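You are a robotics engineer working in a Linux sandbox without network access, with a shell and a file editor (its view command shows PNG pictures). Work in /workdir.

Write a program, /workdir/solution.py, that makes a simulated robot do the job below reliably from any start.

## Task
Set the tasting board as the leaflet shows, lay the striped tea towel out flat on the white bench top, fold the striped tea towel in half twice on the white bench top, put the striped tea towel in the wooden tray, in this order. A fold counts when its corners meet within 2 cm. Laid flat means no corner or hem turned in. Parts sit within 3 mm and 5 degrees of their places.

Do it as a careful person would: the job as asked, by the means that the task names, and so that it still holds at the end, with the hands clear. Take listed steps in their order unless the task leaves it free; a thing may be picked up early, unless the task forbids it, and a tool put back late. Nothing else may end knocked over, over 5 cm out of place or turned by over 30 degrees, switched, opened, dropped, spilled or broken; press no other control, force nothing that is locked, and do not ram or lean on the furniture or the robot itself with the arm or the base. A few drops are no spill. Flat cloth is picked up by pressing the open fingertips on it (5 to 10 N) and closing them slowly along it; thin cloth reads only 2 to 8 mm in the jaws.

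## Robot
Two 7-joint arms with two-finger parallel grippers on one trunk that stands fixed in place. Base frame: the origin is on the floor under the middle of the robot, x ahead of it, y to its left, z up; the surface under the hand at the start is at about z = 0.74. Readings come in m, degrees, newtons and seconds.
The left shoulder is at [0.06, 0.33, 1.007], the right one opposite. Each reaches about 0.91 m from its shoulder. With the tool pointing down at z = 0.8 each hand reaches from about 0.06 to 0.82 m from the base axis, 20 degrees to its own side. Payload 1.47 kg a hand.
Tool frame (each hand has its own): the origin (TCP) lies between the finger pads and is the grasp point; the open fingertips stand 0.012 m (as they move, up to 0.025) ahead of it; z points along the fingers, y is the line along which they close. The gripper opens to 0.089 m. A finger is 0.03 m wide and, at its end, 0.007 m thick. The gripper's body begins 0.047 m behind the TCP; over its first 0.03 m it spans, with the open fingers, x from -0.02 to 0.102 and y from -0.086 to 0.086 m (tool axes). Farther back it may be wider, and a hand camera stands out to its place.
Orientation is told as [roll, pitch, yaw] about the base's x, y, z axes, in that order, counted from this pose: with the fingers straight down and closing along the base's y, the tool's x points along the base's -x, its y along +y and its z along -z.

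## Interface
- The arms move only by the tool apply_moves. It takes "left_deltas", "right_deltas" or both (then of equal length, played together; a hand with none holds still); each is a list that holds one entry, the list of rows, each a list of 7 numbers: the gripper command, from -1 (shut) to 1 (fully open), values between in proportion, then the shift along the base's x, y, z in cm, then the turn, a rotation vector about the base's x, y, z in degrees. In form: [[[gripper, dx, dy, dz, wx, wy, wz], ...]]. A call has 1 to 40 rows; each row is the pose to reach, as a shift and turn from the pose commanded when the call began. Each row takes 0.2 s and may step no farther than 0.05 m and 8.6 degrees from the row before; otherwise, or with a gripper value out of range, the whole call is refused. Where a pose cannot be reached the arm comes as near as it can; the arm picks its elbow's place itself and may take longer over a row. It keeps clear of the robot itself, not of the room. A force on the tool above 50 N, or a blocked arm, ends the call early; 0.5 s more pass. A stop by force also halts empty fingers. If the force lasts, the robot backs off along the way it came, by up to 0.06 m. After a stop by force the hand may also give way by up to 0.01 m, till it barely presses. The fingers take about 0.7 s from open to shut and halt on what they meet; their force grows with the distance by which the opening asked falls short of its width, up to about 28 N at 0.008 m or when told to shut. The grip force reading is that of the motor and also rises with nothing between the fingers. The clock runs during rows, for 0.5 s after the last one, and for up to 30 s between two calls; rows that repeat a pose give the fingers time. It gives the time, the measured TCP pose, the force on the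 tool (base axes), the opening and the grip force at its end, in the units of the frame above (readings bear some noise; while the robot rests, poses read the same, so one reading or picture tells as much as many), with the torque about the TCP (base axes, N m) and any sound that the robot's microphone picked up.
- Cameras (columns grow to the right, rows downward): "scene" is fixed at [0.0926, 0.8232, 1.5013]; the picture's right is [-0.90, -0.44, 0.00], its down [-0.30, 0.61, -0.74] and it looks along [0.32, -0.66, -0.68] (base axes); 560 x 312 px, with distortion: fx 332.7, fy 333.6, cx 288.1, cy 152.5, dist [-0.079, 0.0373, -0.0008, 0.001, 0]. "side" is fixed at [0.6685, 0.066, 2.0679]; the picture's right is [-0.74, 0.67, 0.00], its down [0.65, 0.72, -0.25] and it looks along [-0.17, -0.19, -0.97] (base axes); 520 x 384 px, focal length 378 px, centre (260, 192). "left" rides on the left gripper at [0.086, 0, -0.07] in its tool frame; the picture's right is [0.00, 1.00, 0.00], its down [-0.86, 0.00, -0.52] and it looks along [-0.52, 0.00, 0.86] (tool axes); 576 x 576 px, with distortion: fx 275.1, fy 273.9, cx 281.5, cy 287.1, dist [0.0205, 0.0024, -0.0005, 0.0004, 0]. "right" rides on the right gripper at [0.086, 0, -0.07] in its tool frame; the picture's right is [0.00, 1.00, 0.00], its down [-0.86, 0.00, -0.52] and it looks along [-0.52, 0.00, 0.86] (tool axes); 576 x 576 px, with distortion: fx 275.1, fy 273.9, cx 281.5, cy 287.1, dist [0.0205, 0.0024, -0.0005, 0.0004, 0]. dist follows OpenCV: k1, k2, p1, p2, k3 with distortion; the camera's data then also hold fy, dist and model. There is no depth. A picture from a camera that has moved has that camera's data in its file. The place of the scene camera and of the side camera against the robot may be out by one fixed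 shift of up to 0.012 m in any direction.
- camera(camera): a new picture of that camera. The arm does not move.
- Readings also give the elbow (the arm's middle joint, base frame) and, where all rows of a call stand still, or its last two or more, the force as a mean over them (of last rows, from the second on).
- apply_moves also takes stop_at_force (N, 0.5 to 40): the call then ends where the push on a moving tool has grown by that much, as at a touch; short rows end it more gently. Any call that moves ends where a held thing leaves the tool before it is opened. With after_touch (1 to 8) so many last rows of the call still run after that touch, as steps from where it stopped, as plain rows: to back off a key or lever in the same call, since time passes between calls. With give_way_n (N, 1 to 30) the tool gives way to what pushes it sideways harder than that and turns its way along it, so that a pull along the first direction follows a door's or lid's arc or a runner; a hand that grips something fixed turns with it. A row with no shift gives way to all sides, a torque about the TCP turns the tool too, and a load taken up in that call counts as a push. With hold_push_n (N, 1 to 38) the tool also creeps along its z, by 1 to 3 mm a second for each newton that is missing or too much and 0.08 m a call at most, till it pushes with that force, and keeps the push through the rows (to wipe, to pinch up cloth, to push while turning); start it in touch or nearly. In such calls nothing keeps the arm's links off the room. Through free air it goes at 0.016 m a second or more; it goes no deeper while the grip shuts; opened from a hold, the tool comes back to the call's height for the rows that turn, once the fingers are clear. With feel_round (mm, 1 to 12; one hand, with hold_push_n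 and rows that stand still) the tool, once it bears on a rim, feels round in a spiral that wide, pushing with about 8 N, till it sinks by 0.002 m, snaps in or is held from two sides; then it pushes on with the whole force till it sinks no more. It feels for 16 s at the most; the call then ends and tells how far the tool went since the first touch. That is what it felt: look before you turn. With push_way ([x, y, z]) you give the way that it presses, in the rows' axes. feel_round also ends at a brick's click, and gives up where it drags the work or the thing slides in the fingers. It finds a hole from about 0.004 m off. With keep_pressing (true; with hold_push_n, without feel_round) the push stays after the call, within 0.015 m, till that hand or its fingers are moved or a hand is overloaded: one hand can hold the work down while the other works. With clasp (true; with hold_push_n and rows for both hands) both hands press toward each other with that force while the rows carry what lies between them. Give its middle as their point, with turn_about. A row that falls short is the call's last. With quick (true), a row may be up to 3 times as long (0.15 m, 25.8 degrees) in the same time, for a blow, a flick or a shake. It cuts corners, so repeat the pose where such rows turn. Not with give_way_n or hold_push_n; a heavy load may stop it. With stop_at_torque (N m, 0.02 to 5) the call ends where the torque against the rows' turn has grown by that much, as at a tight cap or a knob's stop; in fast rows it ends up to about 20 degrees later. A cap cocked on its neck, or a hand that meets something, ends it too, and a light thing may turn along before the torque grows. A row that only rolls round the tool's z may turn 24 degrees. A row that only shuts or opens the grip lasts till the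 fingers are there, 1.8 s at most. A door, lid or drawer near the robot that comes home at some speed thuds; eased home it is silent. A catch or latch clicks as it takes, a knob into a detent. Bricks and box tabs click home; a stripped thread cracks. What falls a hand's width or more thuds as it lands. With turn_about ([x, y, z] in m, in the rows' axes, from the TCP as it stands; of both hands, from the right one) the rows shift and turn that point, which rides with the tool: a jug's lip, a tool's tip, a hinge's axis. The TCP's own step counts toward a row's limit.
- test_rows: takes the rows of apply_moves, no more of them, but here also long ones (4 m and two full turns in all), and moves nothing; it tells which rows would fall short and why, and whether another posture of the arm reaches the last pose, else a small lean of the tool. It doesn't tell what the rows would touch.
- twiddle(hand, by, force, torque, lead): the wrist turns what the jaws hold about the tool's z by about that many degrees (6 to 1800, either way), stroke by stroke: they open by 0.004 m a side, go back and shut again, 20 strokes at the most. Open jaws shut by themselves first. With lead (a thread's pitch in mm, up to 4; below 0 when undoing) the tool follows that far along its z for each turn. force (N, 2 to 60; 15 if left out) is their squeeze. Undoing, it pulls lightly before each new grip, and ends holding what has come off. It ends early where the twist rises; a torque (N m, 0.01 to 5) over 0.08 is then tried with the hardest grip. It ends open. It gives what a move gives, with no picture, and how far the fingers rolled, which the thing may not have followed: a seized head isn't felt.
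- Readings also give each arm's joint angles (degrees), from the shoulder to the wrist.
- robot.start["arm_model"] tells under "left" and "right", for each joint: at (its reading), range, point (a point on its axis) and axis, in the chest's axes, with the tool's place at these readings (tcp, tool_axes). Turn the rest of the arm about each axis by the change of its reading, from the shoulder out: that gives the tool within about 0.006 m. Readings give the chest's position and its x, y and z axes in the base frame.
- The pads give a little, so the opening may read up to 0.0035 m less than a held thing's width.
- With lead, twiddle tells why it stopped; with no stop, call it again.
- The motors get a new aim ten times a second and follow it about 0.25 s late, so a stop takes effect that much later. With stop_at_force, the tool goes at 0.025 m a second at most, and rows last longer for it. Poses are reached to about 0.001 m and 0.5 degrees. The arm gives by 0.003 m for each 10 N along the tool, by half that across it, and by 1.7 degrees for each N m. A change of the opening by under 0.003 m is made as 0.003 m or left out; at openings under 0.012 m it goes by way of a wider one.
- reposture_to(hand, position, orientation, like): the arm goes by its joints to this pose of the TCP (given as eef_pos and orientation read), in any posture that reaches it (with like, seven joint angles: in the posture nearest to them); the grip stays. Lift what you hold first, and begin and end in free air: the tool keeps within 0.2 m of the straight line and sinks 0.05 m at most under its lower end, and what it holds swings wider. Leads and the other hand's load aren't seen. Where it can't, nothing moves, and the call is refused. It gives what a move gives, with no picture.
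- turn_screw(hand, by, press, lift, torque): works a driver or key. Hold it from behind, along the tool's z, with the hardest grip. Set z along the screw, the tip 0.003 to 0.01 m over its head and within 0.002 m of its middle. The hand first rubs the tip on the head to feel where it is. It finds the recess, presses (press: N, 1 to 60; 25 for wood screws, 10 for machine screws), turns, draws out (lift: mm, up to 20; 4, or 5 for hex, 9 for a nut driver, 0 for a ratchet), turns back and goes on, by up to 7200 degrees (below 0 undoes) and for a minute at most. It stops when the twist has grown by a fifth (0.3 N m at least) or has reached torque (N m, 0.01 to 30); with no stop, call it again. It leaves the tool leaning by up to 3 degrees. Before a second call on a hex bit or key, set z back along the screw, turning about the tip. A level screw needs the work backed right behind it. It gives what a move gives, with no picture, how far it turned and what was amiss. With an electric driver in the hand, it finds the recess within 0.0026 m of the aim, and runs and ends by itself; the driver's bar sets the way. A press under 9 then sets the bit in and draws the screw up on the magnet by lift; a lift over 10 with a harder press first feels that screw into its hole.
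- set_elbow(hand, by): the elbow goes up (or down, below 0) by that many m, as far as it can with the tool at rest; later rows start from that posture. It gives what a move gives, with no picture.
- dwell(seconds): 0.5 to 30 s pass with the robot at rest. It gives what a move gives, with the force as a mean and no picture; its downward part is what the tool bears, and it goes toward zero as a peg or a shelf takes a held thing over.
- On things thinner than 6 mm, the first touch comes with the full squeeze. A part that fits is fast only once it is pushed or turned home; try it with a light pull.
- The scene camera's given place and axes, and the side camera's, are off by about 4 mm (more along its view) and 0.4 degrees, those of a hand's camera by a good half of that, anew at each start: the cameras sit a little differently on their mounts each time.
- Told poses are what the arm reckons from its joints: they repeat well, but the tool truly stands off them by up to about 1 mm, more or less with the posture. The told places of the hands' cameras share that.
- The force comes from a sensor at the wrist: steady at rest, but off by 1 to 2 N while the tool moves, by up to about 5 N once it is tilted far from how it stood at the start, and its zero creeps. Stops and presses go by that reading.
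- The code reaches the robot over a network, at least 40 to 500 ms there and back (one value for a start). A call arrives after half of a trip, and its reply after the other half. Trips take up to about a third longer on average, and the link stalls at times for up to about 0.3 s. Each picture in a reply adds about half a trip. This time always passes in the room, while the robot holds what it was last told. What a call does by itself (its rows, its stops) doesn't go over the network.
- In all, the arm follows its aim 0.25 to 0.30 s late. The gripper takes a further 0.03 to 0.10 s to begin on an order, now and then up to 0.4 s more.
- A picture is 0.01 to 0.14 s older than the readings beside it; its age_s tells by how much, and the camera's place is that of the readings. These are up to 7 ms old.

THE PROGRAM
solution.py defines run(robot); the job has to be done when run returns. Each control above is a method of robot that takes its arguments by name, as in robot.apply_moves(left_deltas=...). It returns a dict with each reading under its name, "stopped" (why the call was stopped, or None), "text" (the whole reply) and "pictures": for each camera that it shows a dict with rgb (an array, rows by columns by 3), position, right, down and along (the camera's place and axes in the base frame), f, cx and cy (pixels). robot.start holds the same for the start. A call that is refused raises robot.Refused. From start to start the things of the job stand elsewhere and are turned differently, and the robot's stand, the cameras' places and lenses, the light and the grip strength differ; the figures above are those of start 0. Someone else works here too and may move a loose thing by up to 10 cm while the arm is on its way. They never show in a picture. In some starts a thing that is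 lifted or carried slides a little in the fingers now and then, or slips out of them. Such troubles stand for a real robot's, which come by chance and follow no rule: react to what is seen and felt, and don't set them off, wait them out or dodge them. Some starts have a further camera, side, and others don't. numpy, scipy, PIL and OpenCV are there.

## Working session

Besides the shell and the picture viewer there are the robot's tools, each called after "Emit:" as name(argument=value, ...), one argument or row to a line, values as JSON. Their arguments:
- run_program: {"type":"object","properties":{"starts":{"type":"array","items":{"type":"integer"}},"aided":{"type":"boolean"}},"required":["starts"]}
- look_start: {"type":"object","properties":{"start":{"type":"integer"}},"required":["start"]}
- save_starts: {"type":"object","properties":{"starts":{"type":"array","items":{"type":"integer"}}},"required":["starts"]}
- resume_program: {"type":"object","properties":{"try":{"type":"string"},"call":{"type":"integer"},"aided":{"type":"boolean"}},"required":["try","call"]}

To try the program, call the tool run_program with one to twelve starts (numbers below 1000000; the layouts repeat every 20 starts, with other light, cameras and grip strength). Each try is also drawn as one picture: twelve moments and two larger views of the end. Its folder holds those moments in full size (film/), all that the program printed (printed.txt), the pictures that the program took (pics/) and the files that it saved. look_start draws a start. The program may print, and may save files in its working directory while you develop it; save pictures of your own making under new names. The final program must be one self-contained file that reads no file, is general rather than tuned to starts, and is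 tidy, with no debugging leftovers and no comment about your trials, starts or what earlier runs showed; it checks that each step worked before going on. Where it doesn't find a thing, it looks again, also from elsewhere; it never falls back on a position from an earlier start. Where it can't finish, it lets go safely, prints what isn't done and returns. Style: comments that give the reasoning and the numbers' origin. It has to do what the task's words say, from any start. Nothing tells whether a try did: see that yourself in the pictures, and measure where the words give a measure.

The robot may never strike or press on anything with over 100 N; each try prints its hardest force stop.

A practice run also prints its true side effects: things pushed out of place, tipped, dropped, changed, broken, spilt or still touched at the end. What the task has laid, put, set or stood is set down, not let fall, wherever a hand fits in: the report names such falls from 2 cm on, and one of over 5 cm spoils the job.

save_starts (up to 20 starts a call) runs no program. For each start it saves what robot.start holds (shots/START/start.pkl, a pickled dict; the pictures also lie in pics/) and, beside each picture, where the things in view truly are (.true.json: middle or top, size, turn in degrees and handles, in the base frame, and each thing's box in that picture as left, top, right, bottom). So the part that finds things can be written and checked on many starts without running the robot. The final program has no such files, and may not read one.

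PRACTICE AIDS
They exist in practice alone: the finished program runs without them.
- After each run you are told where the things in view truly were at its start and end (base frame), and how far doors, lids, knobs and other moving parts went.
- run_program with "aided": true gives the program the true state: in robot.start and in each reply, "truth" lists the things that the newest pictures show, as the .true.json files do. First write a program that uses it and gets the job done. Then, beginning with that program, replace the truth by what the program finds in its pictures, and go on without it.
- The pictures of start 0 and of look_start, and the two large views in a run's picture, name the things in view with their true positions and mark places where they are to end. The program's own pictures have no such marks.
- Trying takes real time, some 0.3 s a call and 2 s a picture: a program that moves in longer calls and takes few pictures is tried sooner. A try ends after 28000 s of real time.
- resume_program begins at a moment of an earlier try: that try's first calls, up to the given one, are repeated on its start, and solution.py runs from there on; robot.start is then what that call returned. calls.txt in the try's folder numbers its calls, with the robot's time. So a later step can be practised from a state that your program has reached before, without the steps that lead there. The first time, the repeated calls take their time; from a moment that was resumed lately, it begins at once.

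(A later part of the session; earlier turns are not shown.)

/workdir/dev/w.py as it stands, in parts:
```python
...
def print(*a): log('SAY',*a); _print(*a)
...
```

Emit:
run_program(
  starts=[2003,2011,2008,2000,2001,2017,2005],
)

```text
start 2003: the program ran to its end; ended at 1876 s after 772 calls; force stops 0; side effects: none; picture: runs/103_start2003/film.png
truly, at the start (base frame, m): tasting board middle [0.583, 0.112, 0.749], turned 179.0 degrees; brewing cup middle [0.564, 0.255, 0.768], turned 172.0 degrees; china lid middle [0.415, 0.252, 0.754], turned 2.0 degrees; tasting bowl middle [0.383, -0.015, 0.759], turned -121.0 degrees; tasting bowl middle [0.432, 0.157, 0.759], turned 177.0 degrees; tasting bowl middle [0.25, 0.005, 0.759], turned -81.0 degrees; striped tea towel middle [0.526, -0.081, 0.757], its own corners [[0.446, -0.067, 0.741], [0.502, -0.118, 0.741], [0.645, -0.032, 0.741], [0.522, -0.014, 0.744]], 23% lying open; white bench top top [0.596, -0.16, 0.74], turned -90.0 degrees; towel tray top [0.436, -0.52, 0.745], turned -90.0 degrees; wooden tray middle [0.436, -0.52, 0.752], turned -90.0 degrees; leaflet middle [0.799, 0.156, 0.873], turned -95.0 degrees
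truly, at the end (base frame, m): tasting board middle [0.583, 0.112, 0.749], turned 179.0 degrees; brewing cup middle [0.618, 0.076, 0.779], turned -76.0 degrees; china lid middle [0.619, 0.077, 0.814], turned 5.0 degrees; tasting bowl middle [0.547, 0.148, 0.771], turned -94.0 degrees; tasting bowl middle [0.619, 0.146, 0.771], turned 134.0 degrees; tasting bowl middle [0.546, 0.077, 0.771], turned -3.0 degrees; striped tea towel middle [0.433, -0.514, 0.75], its own corners [[0.34, -0.44, 0.756], [0.336, -0.449, 0.746], [0.33, -0.454, 0.746], [0.349, -0.466, 0.77]], 26% lying open; white bench top top [0.596, -0.16, 0.74], turned -90.0 degrees; towel tray top [0.436, -0.52, 0.745], turned -90.0 degrees; wooden tray middle [0.436, -0.52, 0.752], turned -90.0 degrees
The board is set.
The towel lies flat.
The towel measures 198 by 297 mm after the first fold.
Beginning anew: an arm was held up.
The towel lies flat.
The towel measures 199 by 300 mm after the first fold.
Beginning anew: the towel measures 173 by 182 mm after the second fold.
The towel lies flat.
The towel measures 198 by 298 mm after the first fold.
The towel measures 160 by 199 mm after the second fold.
The lower layers stand out by 16 mm.
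The towel measures 160 by 202 mm beside the tray.
The towel measures 156 by 192 mm in the tray.
The folded towel lies in the tray.

start 2011: the program ran to its end; ended at 3111 s after 1259 calls; force stops 0; side effects: none; picture: runs/103_start2011/film.png
truly, at the start (base frame, m): tasting board middle [0.476, 0.075, 0.749], turned 69.0 degrees; brewing cup middle [0.426, 0.249, 0.768], turned -165.0 degrees; china lid middle [0.294, 0.354, 0.754], turned 112.0 degrees; tasting bowl middle [0.55, 0.217, 0.759], turned -93.0 degrees; tasting bowl middle [0.308, 0.215, 0.759], turned 86.0 degrees; tasting bowl middle [0.332, 0.025, 0.759], turned -89.0 degrees; striped tea towel middle [0.419, -0.139, 0.757], its own corners [[0.329, -0.134, 0.741], [0.412, -0.163, 0.741], [0.549, -0.087, 0.741], [0.391, -0.041, 0.741]], 24% lying open; white bench top top [0.546, -0.16, 0.74], turned -90.0 degrees; towel tray top [0.386, -0.52, 0.745], turned -90.0 degrees; wooden tray middle [0.386, -0.52, 0.752], turned -90.0 degrees; leaflet middle [0.771, 0.112, 0.873], turned -92.0 degrees
truly, at the end (base frame, m): tasting board middle [0.476, 0.075, 0.749], turned 69.0 degrees; brewing cup middle [0.43, 0.054, 0.779], turned -167.0 degrees; china lid middle [0.43, 0.054, 0.814], turned 114.0 degrees; tasting bowl middle [0.495, 0.029, 0.771], turned 132.0 degrees; tasting bowl middle [0.457, 0.121, 0.771], turned -60.0 degrees; tasting bowl middle [0.522, 0.096, 0.771], turned -89.0 degrees; striped tea towel middle [0.391, -0.507, 0.75], its own corners [[0.305, -0.428, 0.749], [0.304, -0.431, 0.757], [0.295, -0.438, 0.75], [0.3, -0.443, 0.749]], 27% lying open; white bench top top [0.546, -0.16, 0.74], turned -90.0 degrees; towel tray top [0.386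, -0.52, 0.745], turned -90.0 degrees; wooden tray middle [0.386, -0.52, 0.752], turned -90.0 degrees
The board is set.
The towel lies flat.
The towel measures 197 by 292 mm after the first fold.
Beginning anew: an arm was held up.
The towel lies flat.
The towel measures 197 by 299 mm after the first fold.
Beginning anew: the towel measures 215 by 250 mm after the second fold.
The towel lies flat.
The towel measures 197 by 296 mm after the first fold.
Beginning anew: the towel measures 188 by 237 mm after the second fold.
The towel lies flat.
The towel measures 200 by 294 mm after the first fold.
The towel measures 142 by 203 mm after the second fold.
The lower layers stand out by 9 mm.
The towel measures 142 by 205 mm beside the tray.
The towel measures 141 by 203 mm in the tray.
The folded towel lies in the tray.

start 2008: the program ran to its end; ended at 3997 s after 1454 calls; force stops 0; side effects: none; picture: runs/103_start2008/film.png
truly, at the start (base frame, m): tasting board middle [0.524, 0.118, 0.749], turned 106.0 degrees; brewing cup middle [0.497, 0.322, 0.768], turned -82.0 degrees; china lid middle [0.433, 0.419, 0.754], turned 178.0 degrees; tasting bowl middle [0.361, 0.05, 0.759], turned -70.0 degrees; tasting bowl middle [0.383, 0.283, 0.759], turned 55.0 degrees; tasting bowl middle [0.608, 0.324, 0.759], turned -44.0 degrees; striped tea towel middle [0.513, -0.127, 0.759], its own corners [[0.415, -0.148, 0.741], [0.499, -0.173, 0.741], [0.575, -0.02, 0.742], [0.468, -0.05, 0.741]], 21% lying open; white bench top top [0.646, -0.11, 0.74], turned -90.0 degrees; towel tray top [0.486, -0.47, 0.745], turned -90.0 degrees; wooden tray middle [0.486, -0.47, 0.752], turned -90.0 degrees
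truly, at the end (base frame, m): tasting board middle [0.524, 0.119, 0.749], turned 106.0 degrees; brewing cup middle [0.5, 0.074, 0.779], turned -81.0 degrees; china lid middle [0.5, 0.075, 0.814], turned -179.0 degrees; tasting bowl middle [0.548, 0.163, 0.771], turned -38.0 degrees; tasting bowl middle [0.568, 0.093, 0.771], turned -72.0 degrees; tasting bowl middle [0.48, 0.143, 0.771], turned 45.0 degrees; striped tea towel middle [0.548, -0.169, 0.743], its own corners [[0.678, -0.323, 0.752], [0.705, -0.056, 0.775], [0.368, -0.006, 0.744], [0.35, -0.296, 0.751]], 89% lying open; white bench top top [0.646, -0.11, 0.74], turned -90.0 degrees; towel tray top [0.486, -0.47, 0.745], turned -90.0 degrees; wooden tray middle [0.486, -0.47, 0.752], turned -90.0 degrees; leaflet middle [0.84, 0.258, 0.873], turned -93.0 degrees
The board is set.
Laying out again: the cloth could not be pinched.
The towel lies flat.
The towel measures 199 by 299 mm after the first fold.
Beginning anew: the towel measures 201 by 229 mm after the second fold.
Not done: laying out, folding and putting away the towel (the towel does not lie flat).

start 2000: the program ran to its end; ended at 3441 s after 1302 calls; force stops 0; side effects: none; picture: runs/103_start2000/film.png
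truly, at the start (base frame, m): tasting board middle [0.501, 0.073, 0.749], turned 26.0 degrees; brewing cup middle [0.514, 0.37, 0.768], turned 99.0 degrees; china lid middle [0.496, 0.254, 0.754], turned 95.0 degrees; tasting bowl middle [0.343, 0.229, 0.759], turned -60.0 degrees; tasting bowl middle [0.247, 0.19, 0.759], turned -71.0 degrees; tasting bowl middle [0.342, 0.011, 0.759], turned 95.0 degrees; striped tea towel middle [0.503, -0.167, 0.758], its own corners [[0.417, -0.168, 0.741], [0.482, -0.193, 0.741], [0.578, -0.112, 0.741], [0.514, -0.115, 0.744]], 22% lying open; white bench top top [0.546, -0.16, 0.74], turned -90.0 degrees; towel tray top [0.386, -0.52, 0.745], turned -90.0 degrees; leaflet middle [0.743, 0.142, 0.873], turned -90.0 degrees; wooden tray middle [0.386, -0.52, 0.752], turned -90.0 degrees
truly, at the end (base frame, m): tasting board middle [0.501, 0.073, 0.749], turned 26.0 degrees; brewing cup middle [0.453, 0.089, 0.779], turned 100.0 degrees; china lid middle [0.453, 0.088, 0.814], turned 96.0 degrees; tasting bowl middle [0.483, 0.026, 0.771], turned -83.0 degrees; tasting bowl middle [0.518, 0.121, 0.771], turned 99.0 degrees; tasting bowl middle [0.549, 0.057, 0.771], turned 114.0 degrees; striped tea towel middle [0.387, -0.504, 0.75], its own corners [[0.298, -0.43, 0.753], [0.302, -0.435, 0.76], [0.293, -0.438, 0.759], [0.291, -0.441, 0.746]], 27% lying open; white bench top top [0.546, -0.16, 0.74], turned -90.0 degrees; towel tray top [0.386, -0.52, 0.745], turned -90.0 degrees; wooden tray middle [0.386, -0.52, 0.752], turned -90.0 degrees
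The board is set.
The towel lies flat.
The towel measures 198 by 296 mm after the first fold.
The towel measures 153 by 193 mm after the second fold.
The lower layers stand out by 7 mm.
Beginning anew: the towel measures 142 by 199 mm beside the tray.
The towel lies flat.
The towel measures 197 by 294 mm after the first fold.
The towel measures 147 by 203 mm after the second fold.
The lower layers stand out by 4 mm.
The towel measures 147 by 207 mm beside the tray.
Beginning anew: the towel measures 167 by 201 mm in the tray.
Laying out again: a hand did not get to the cloth.
The towel lies flat.
The towel measures 199 by 298 mm after the first fold.
The towel measures 144 by 200 mm after the second fold.
The lower layers stand out by 12 mm.
The towel measures 144 by 201 mm beside the tray.
The towel measures 143 by 197 mm in the tray.
The folded towel lies in the tray.

start 2001: the program ran to its end; ended at 902 s after 368 calls; force stops 0; side effects: none; picture: runs/103_start2001/film.png
truly, at the start (base frame, m): tasting board middle [0.505, 0.132, 0.749], turned -46.0 degrees; brewing cup middle [0.336, 0.132, 0.768], turned 135.0 degrees; china lid middle [0.234, 0.358, 0.754], turned -179.0 degrees; tasting bowl middle [0.438, 0.343, 0.759], turned 151.0 degrees; tasting bowl middle [0.344, 0.368, 0.759], turned 130.0 degrees; tasting bowl middle [0.338, 0.269, 0.759], turned -158.0 degrees; striped tea towel middle [0.433, -0.199, 0.756], its own corners [[0.332, -0.192, 0.741], [0.423, -0.214, 0.741], [0.531, -0.133, 0.741], [0.419, -0.15, 0.752]], 24% lying open; white bench top top [0.546, -0.16, 0.74], turned -90.0 degrees; towel tray top [0.386, -0.52, 0.745], turned -90.0 degrees; wooden tray middle [0.386, -0.52, 0.752], turned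 -90.0 degrees; leaflet middle [0.742, 0.129, 0.873], turned -88.0 degrees
truly, at the end (base frame, m): tasting board middle [0.505, 0.132, 0.749], turned -46.0 degrees; brewing cup middle [0.505, 0.182, 0.779], turned 137.0 degrees; china lid middle [0.505, 0.182, 0.814], turned 167.0 degrees; tasting bowl middle [0.504, 0.082, 0.771], turned 120.0 degrees; tasting bowl middle [0.454, 0.134, 0.771], turned 174.0 degrees; tasting bowl middle [0.554, 0.13, 0.771], turned -168.0 degrees; striped tea towel middle [0.387, -0.508, 0.749], its own corners [[0.295, -0.434, 0.75], [0.299, -0.437, 0.756], [0.287, -0.442, 0.755], [0.29, -0.442, 0.746]], 27% lying open; white bench top top [0.546, -0.16, 0.74], turned -90.0 degrees; towel tray top [0.386, -0.52, 0.745], turned -90.0 degrees; wooden tray middle [0.386, -0.52, 0.752], turned -90.0 degrees
The board is set.
Laying out again: the hands would meet.
The towel lies flat.
The towel measures 198 by 293 mm after the first fold.
The towel measures 143 by 200 mm after the second fold.
The lower layers stand out by 9 mm.
The towel measures 142 by 201 mm beside the tray.
The towel measures 141 by 199 mm in the tray.
The folded towel lies in the tray.

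start 2017: the program ran to its end; ended at 1588 s after 568 calls; force stops 0; side effects: none; picture: runs/103_start2017/film.png
truly, at the start (base frame, m): tasting board middle [0.591, 0.163, 0.749], turned -52.0 degrees; brewing cup middle [0.32, 0.247, 0.768], turned 129.0 degrees; china lid middle [0.374, 0.398, 0.754], turned -143.0 degrees; tasting bowl middle [0.568, 0.366, 0.759], turned -45.0 degrees; tasting bowl middle [0.547, 0.469, 0.759], turned 90.0 degrees; tasting bowl middle [0.402, 0.068, 0.759], turned -79.0 degrees; striped tea towel middle [0.546, -0.079, 0.759], its own corners [[0.454, -0.07, 0.741], [0.518, -0.122, 0.741], [0.644, -0.033, 0.749], [0.539, -0.071, 0.769]], 22% lying open; white bench top top [0.646, -0.06, 0.74], turned -90.0 degrees; towel tray top [0.486, -0.42, 0.745], turned -90.0 degrees; wooden tray middle [0.486, -0.42, 0.752], turned -90.0 degrees
truly, at the end (base frame, m): tasting board middle [0.59, 0.163, 0.749], turned -52.0 degrees; brewing cup middle [0.596, 0.213, 0.779], turned 128.0 degrees; china lid middle [0.595, 0.213, 0.814], turned -145.0 degrees; tasting bowl middle [0.584, 0.113, 0.771], turned -41.0 degrees; tasting bowl middle [0.541, 0.169, 0.771], turned -4.0 degrees; tasting bowl middle [0.64, 0.157, 0.771], turned -89.0 degrees; striped tea towel middle [0.479, -0.406, 0.749], its own corners [[0.385, -0.337, 0.75], [0.397, -0.349, 0.756], [0.375, -0.348, 0.746], [0.417, -0.343, 0.753]], 26% lying open; white bench top top [0.646, -0.06, 0.74], turned -90.0 degrees; towel tray top [0.486, -0.42, 0.745], turned -90.0 degrees; wooden tray middle [0.486, -0.42, 0.752], turned -90.0 degrees
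The board is set.
The towel lies flat.
The towel measures 198 by 295 mm after the first fold.
The towel measures 145 by 204 mm after the second fold.
The lower layers stand out by 3 mm.
The towel measures 145 by 202 mm beside the tray.
The towel measures 152 by 193 mm in the tray.
The folded towel lies in the tray.

start 2005: the program ran to its end; ended at 1037 s after 421 calls; force stops 0; side effects: none; picture: runs/103_start2005/film.png
truly, at the start (base frame, m): tasting board middle [0.651, 0.256, 0.749], turned 151.0 degrees; brewing cup middle [0.492, 0.22, 0.768], turned 170.0 degrees; china lid middle [0.42, 0.317, 0.754], turned 108.0 degrees; tasting bowl middle [0.391, 0.201, 0.759], turned 76.0 degrees; tasting bowl middle [0.686, 0.418, 0.759], turned -22.0 degrees; tasting bowl middle [0.509, 0.432, 0.759], turned 153.0 degrees; striped tea towel middle [0.548, -0.063, 0.76], its own corners [[0.46, -0.046, 0.741], [0.513, -0.093, 0.741], [0.665, 0.002, 0.741], [0.54, -0.085, 0.795]], 20% lying open; white bench top top [0.696, -0.06, 0.74], turned -90.0 degrees; towel tray top [0.536, -0.42, 0.745], turned -90.0 degrees; wooden tray middle [0.536, -0.42, 0.752], turned -90.0 degrees
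truly, at the end (base frame, m): tasting board middle [0.651, 0.256, 0.749], turned 151.0 degrees; brewing cup middle [0.666, 0.208, 0.779], turned 173.0 degrees; china lid middle [0.667, 0.209, 0.814], turned 107.0 degrees; tasting bowl middle [0.637, 0.304, 0.771], turned 78.0 degrees; tasting bowl middle [0.603, 0.243, 0.771], turned -24.0 degrees; tasting bowl middle [0.699, 0.27, 0.771], turned 67.0 degrees; striped tea towel middle [0.537, -0.409, 0.749], its own corners [[0.444, -0.343, 0.76], [0.438, -0.349, 0.746], [0.437, -0.343, 0.747], [0.445, -0.339, 0.748]], 26% lying open; white bench top top [0.696, -0.06, 0.74], turned -90.0 degrees; towel tray top [0.536, -0.42, 0.745], turned -90.0 degrees; wooden tray middle [0.536, -0.42, 0.752], turned -90.0 degrees
The board is set.
The towel lies flat.
The towel measures 198 by 294 mm after the first fold.
The towel measures 145 by 199 mm after the second fold.
The lower layers stand out by 3 mm.
The towel measures 145 by 202 mm beside the tray.
The towel measures 144 by 199 mm in the tray.
The folded towel lies in the tray.
```

```bash
cd /workdir && cat src/[1-9]*.py | cmp - solution.py && echo "solution.py = clean build" && ls -l solution.py && grep -nE "open\(|pickle|truth|log\(" solution.py | head
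python3 - <<'P'
import numpy as np, itertools
C={2003:[[0.34,-0.44,0.756],[0.336,-0.449,0.746],[0.33,-0.454,0.746],[0.349,-0.466,0.77]],
2011:[[0.305,-0.428,0.749],[0.304,-0.431,0.757],[0.295,-0.438,0.75],[0.3,-0.443,0.749]],
2000:[[0.298,-0.43,0.753],[0.302,-0.435,0.76],[0.293,-0.438,0.759],[0.291,-0.441,0.746]],
2001:[[0.295,-0.434,0.75],[0.299,-0.437,0.756],[0.287,-0.442,0.755],[0.29,-0.442,0.746]],
2017:[[0.385,-0.337,0.75],[0.397,-0.349,0.756],[0.375,-0.348,0.746],[0.417,-0.343,0.753]],
2005:[[0.444,-0.343,0.76],[0.438,-0.349,0.746],[0.437,-0.343,0.747],[0.445,-0.339,0.748]]}
for k,c in C.items():
    c=np.array(c); print(k,'3D',round(1e3*max(np.linalg.norm(a-b) for a,b in itertools.combinations(c,2)),1),'plane',round(1e3*max(np.linalg.norm((a-b)[:2]) for a,b in itertools.combinations(c,2)),1))
P
ls runs/103_start2008 runs/103_start2008/film
```

```text
solution.py = clean build
-rw-r--r-- 1 agent agent 107038 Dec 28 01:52 solution.py
497:    step = np.abs(np.log(plan.colour[3:] / plan.colour[:-3])).sum(2)
532:        return 3 * np.log(colour[..., 1] / np.sqrt(colour[..., 0] * colour[..., 2]))
533:    return np.log(colour.sum(-1))
2003 3D 32.9 plane 27.5
2011 3D 15.8 plane 15.8
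2000 3D 18.8 plane 13.0
2001 3D 14.4 plane 13.0
2017 3D 42.9 plane 42.3
2005 3D 16.4 plane 12.2
runs/103_start2008:
calls.txt
film
film.png
pics
printed.txt
solution.py

runs/103_start2008/film:
00_0s.png
01_78s.png
02_183s.png
03_360s.png
04_703s.png
05_966s.png
06_1481s.png
07_2032s.png
08_2636s.png
09_3077s.png
10_3595s.png
11_3997s.png
```

View /workdir/runs/103_start2008/film.png

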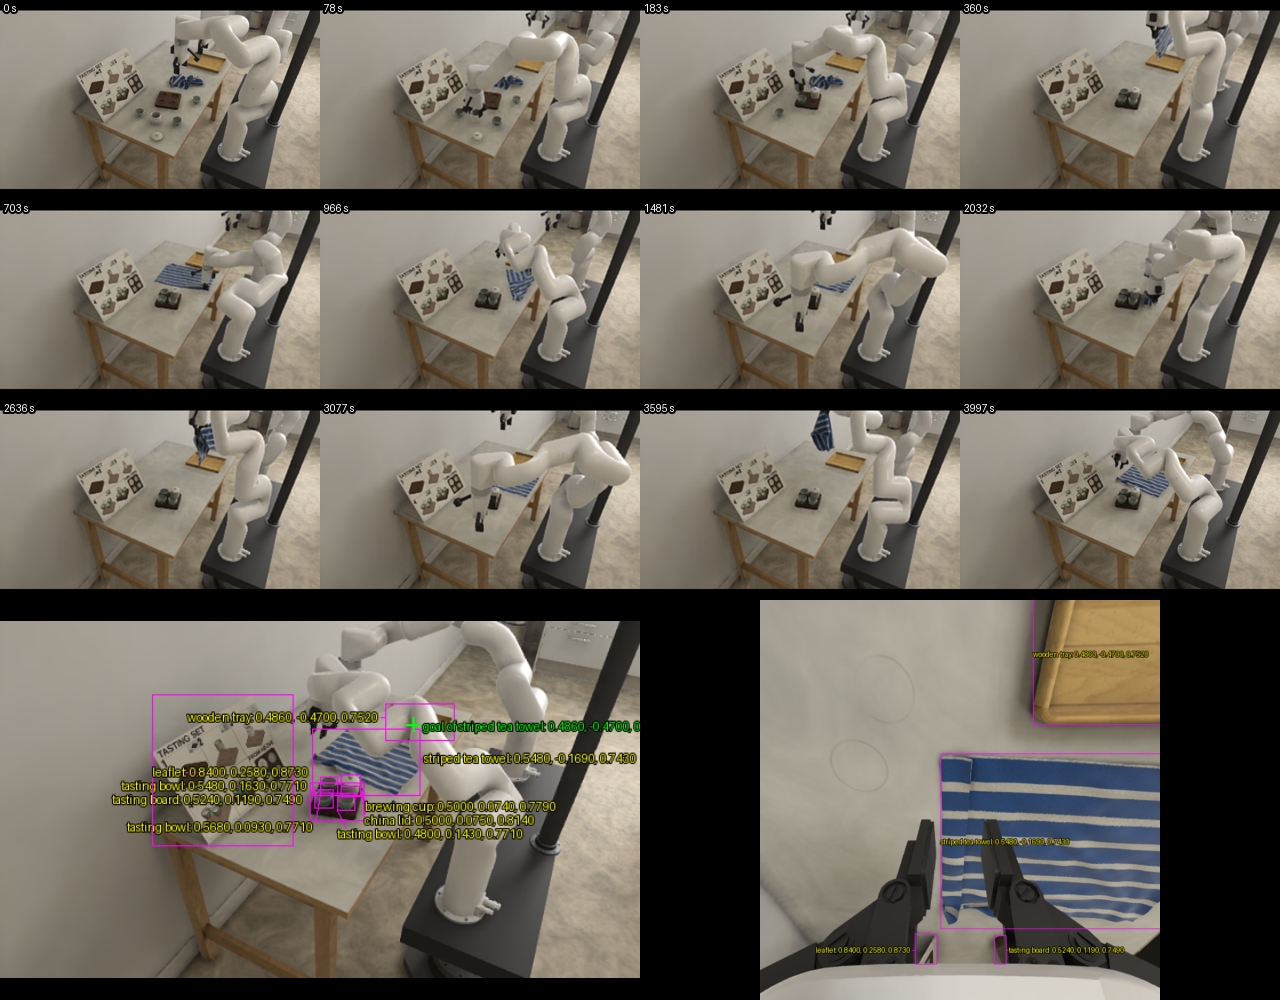

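View /workdir/runs/103_start2005/film.png

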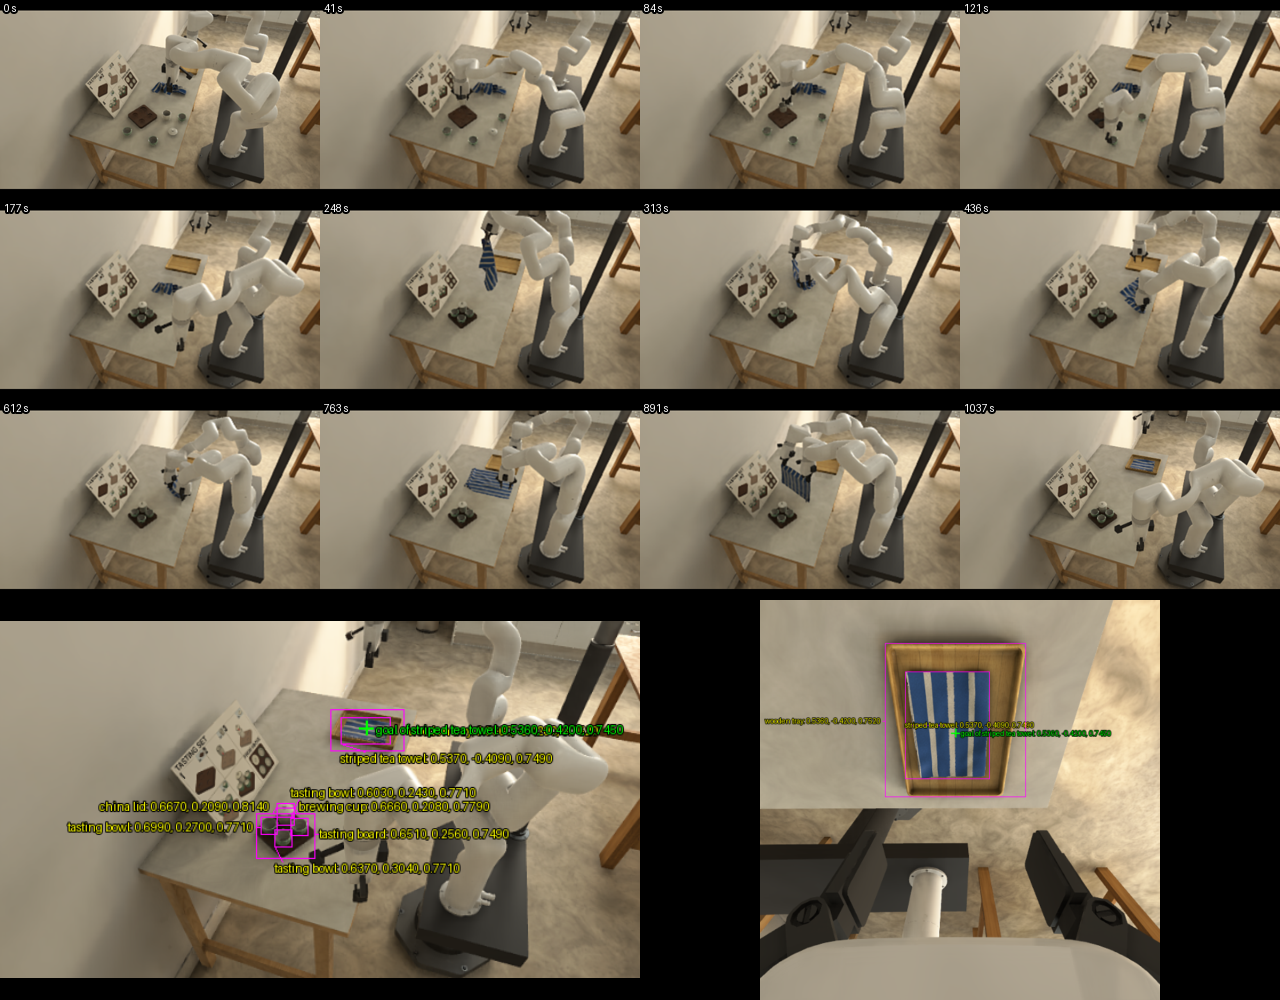

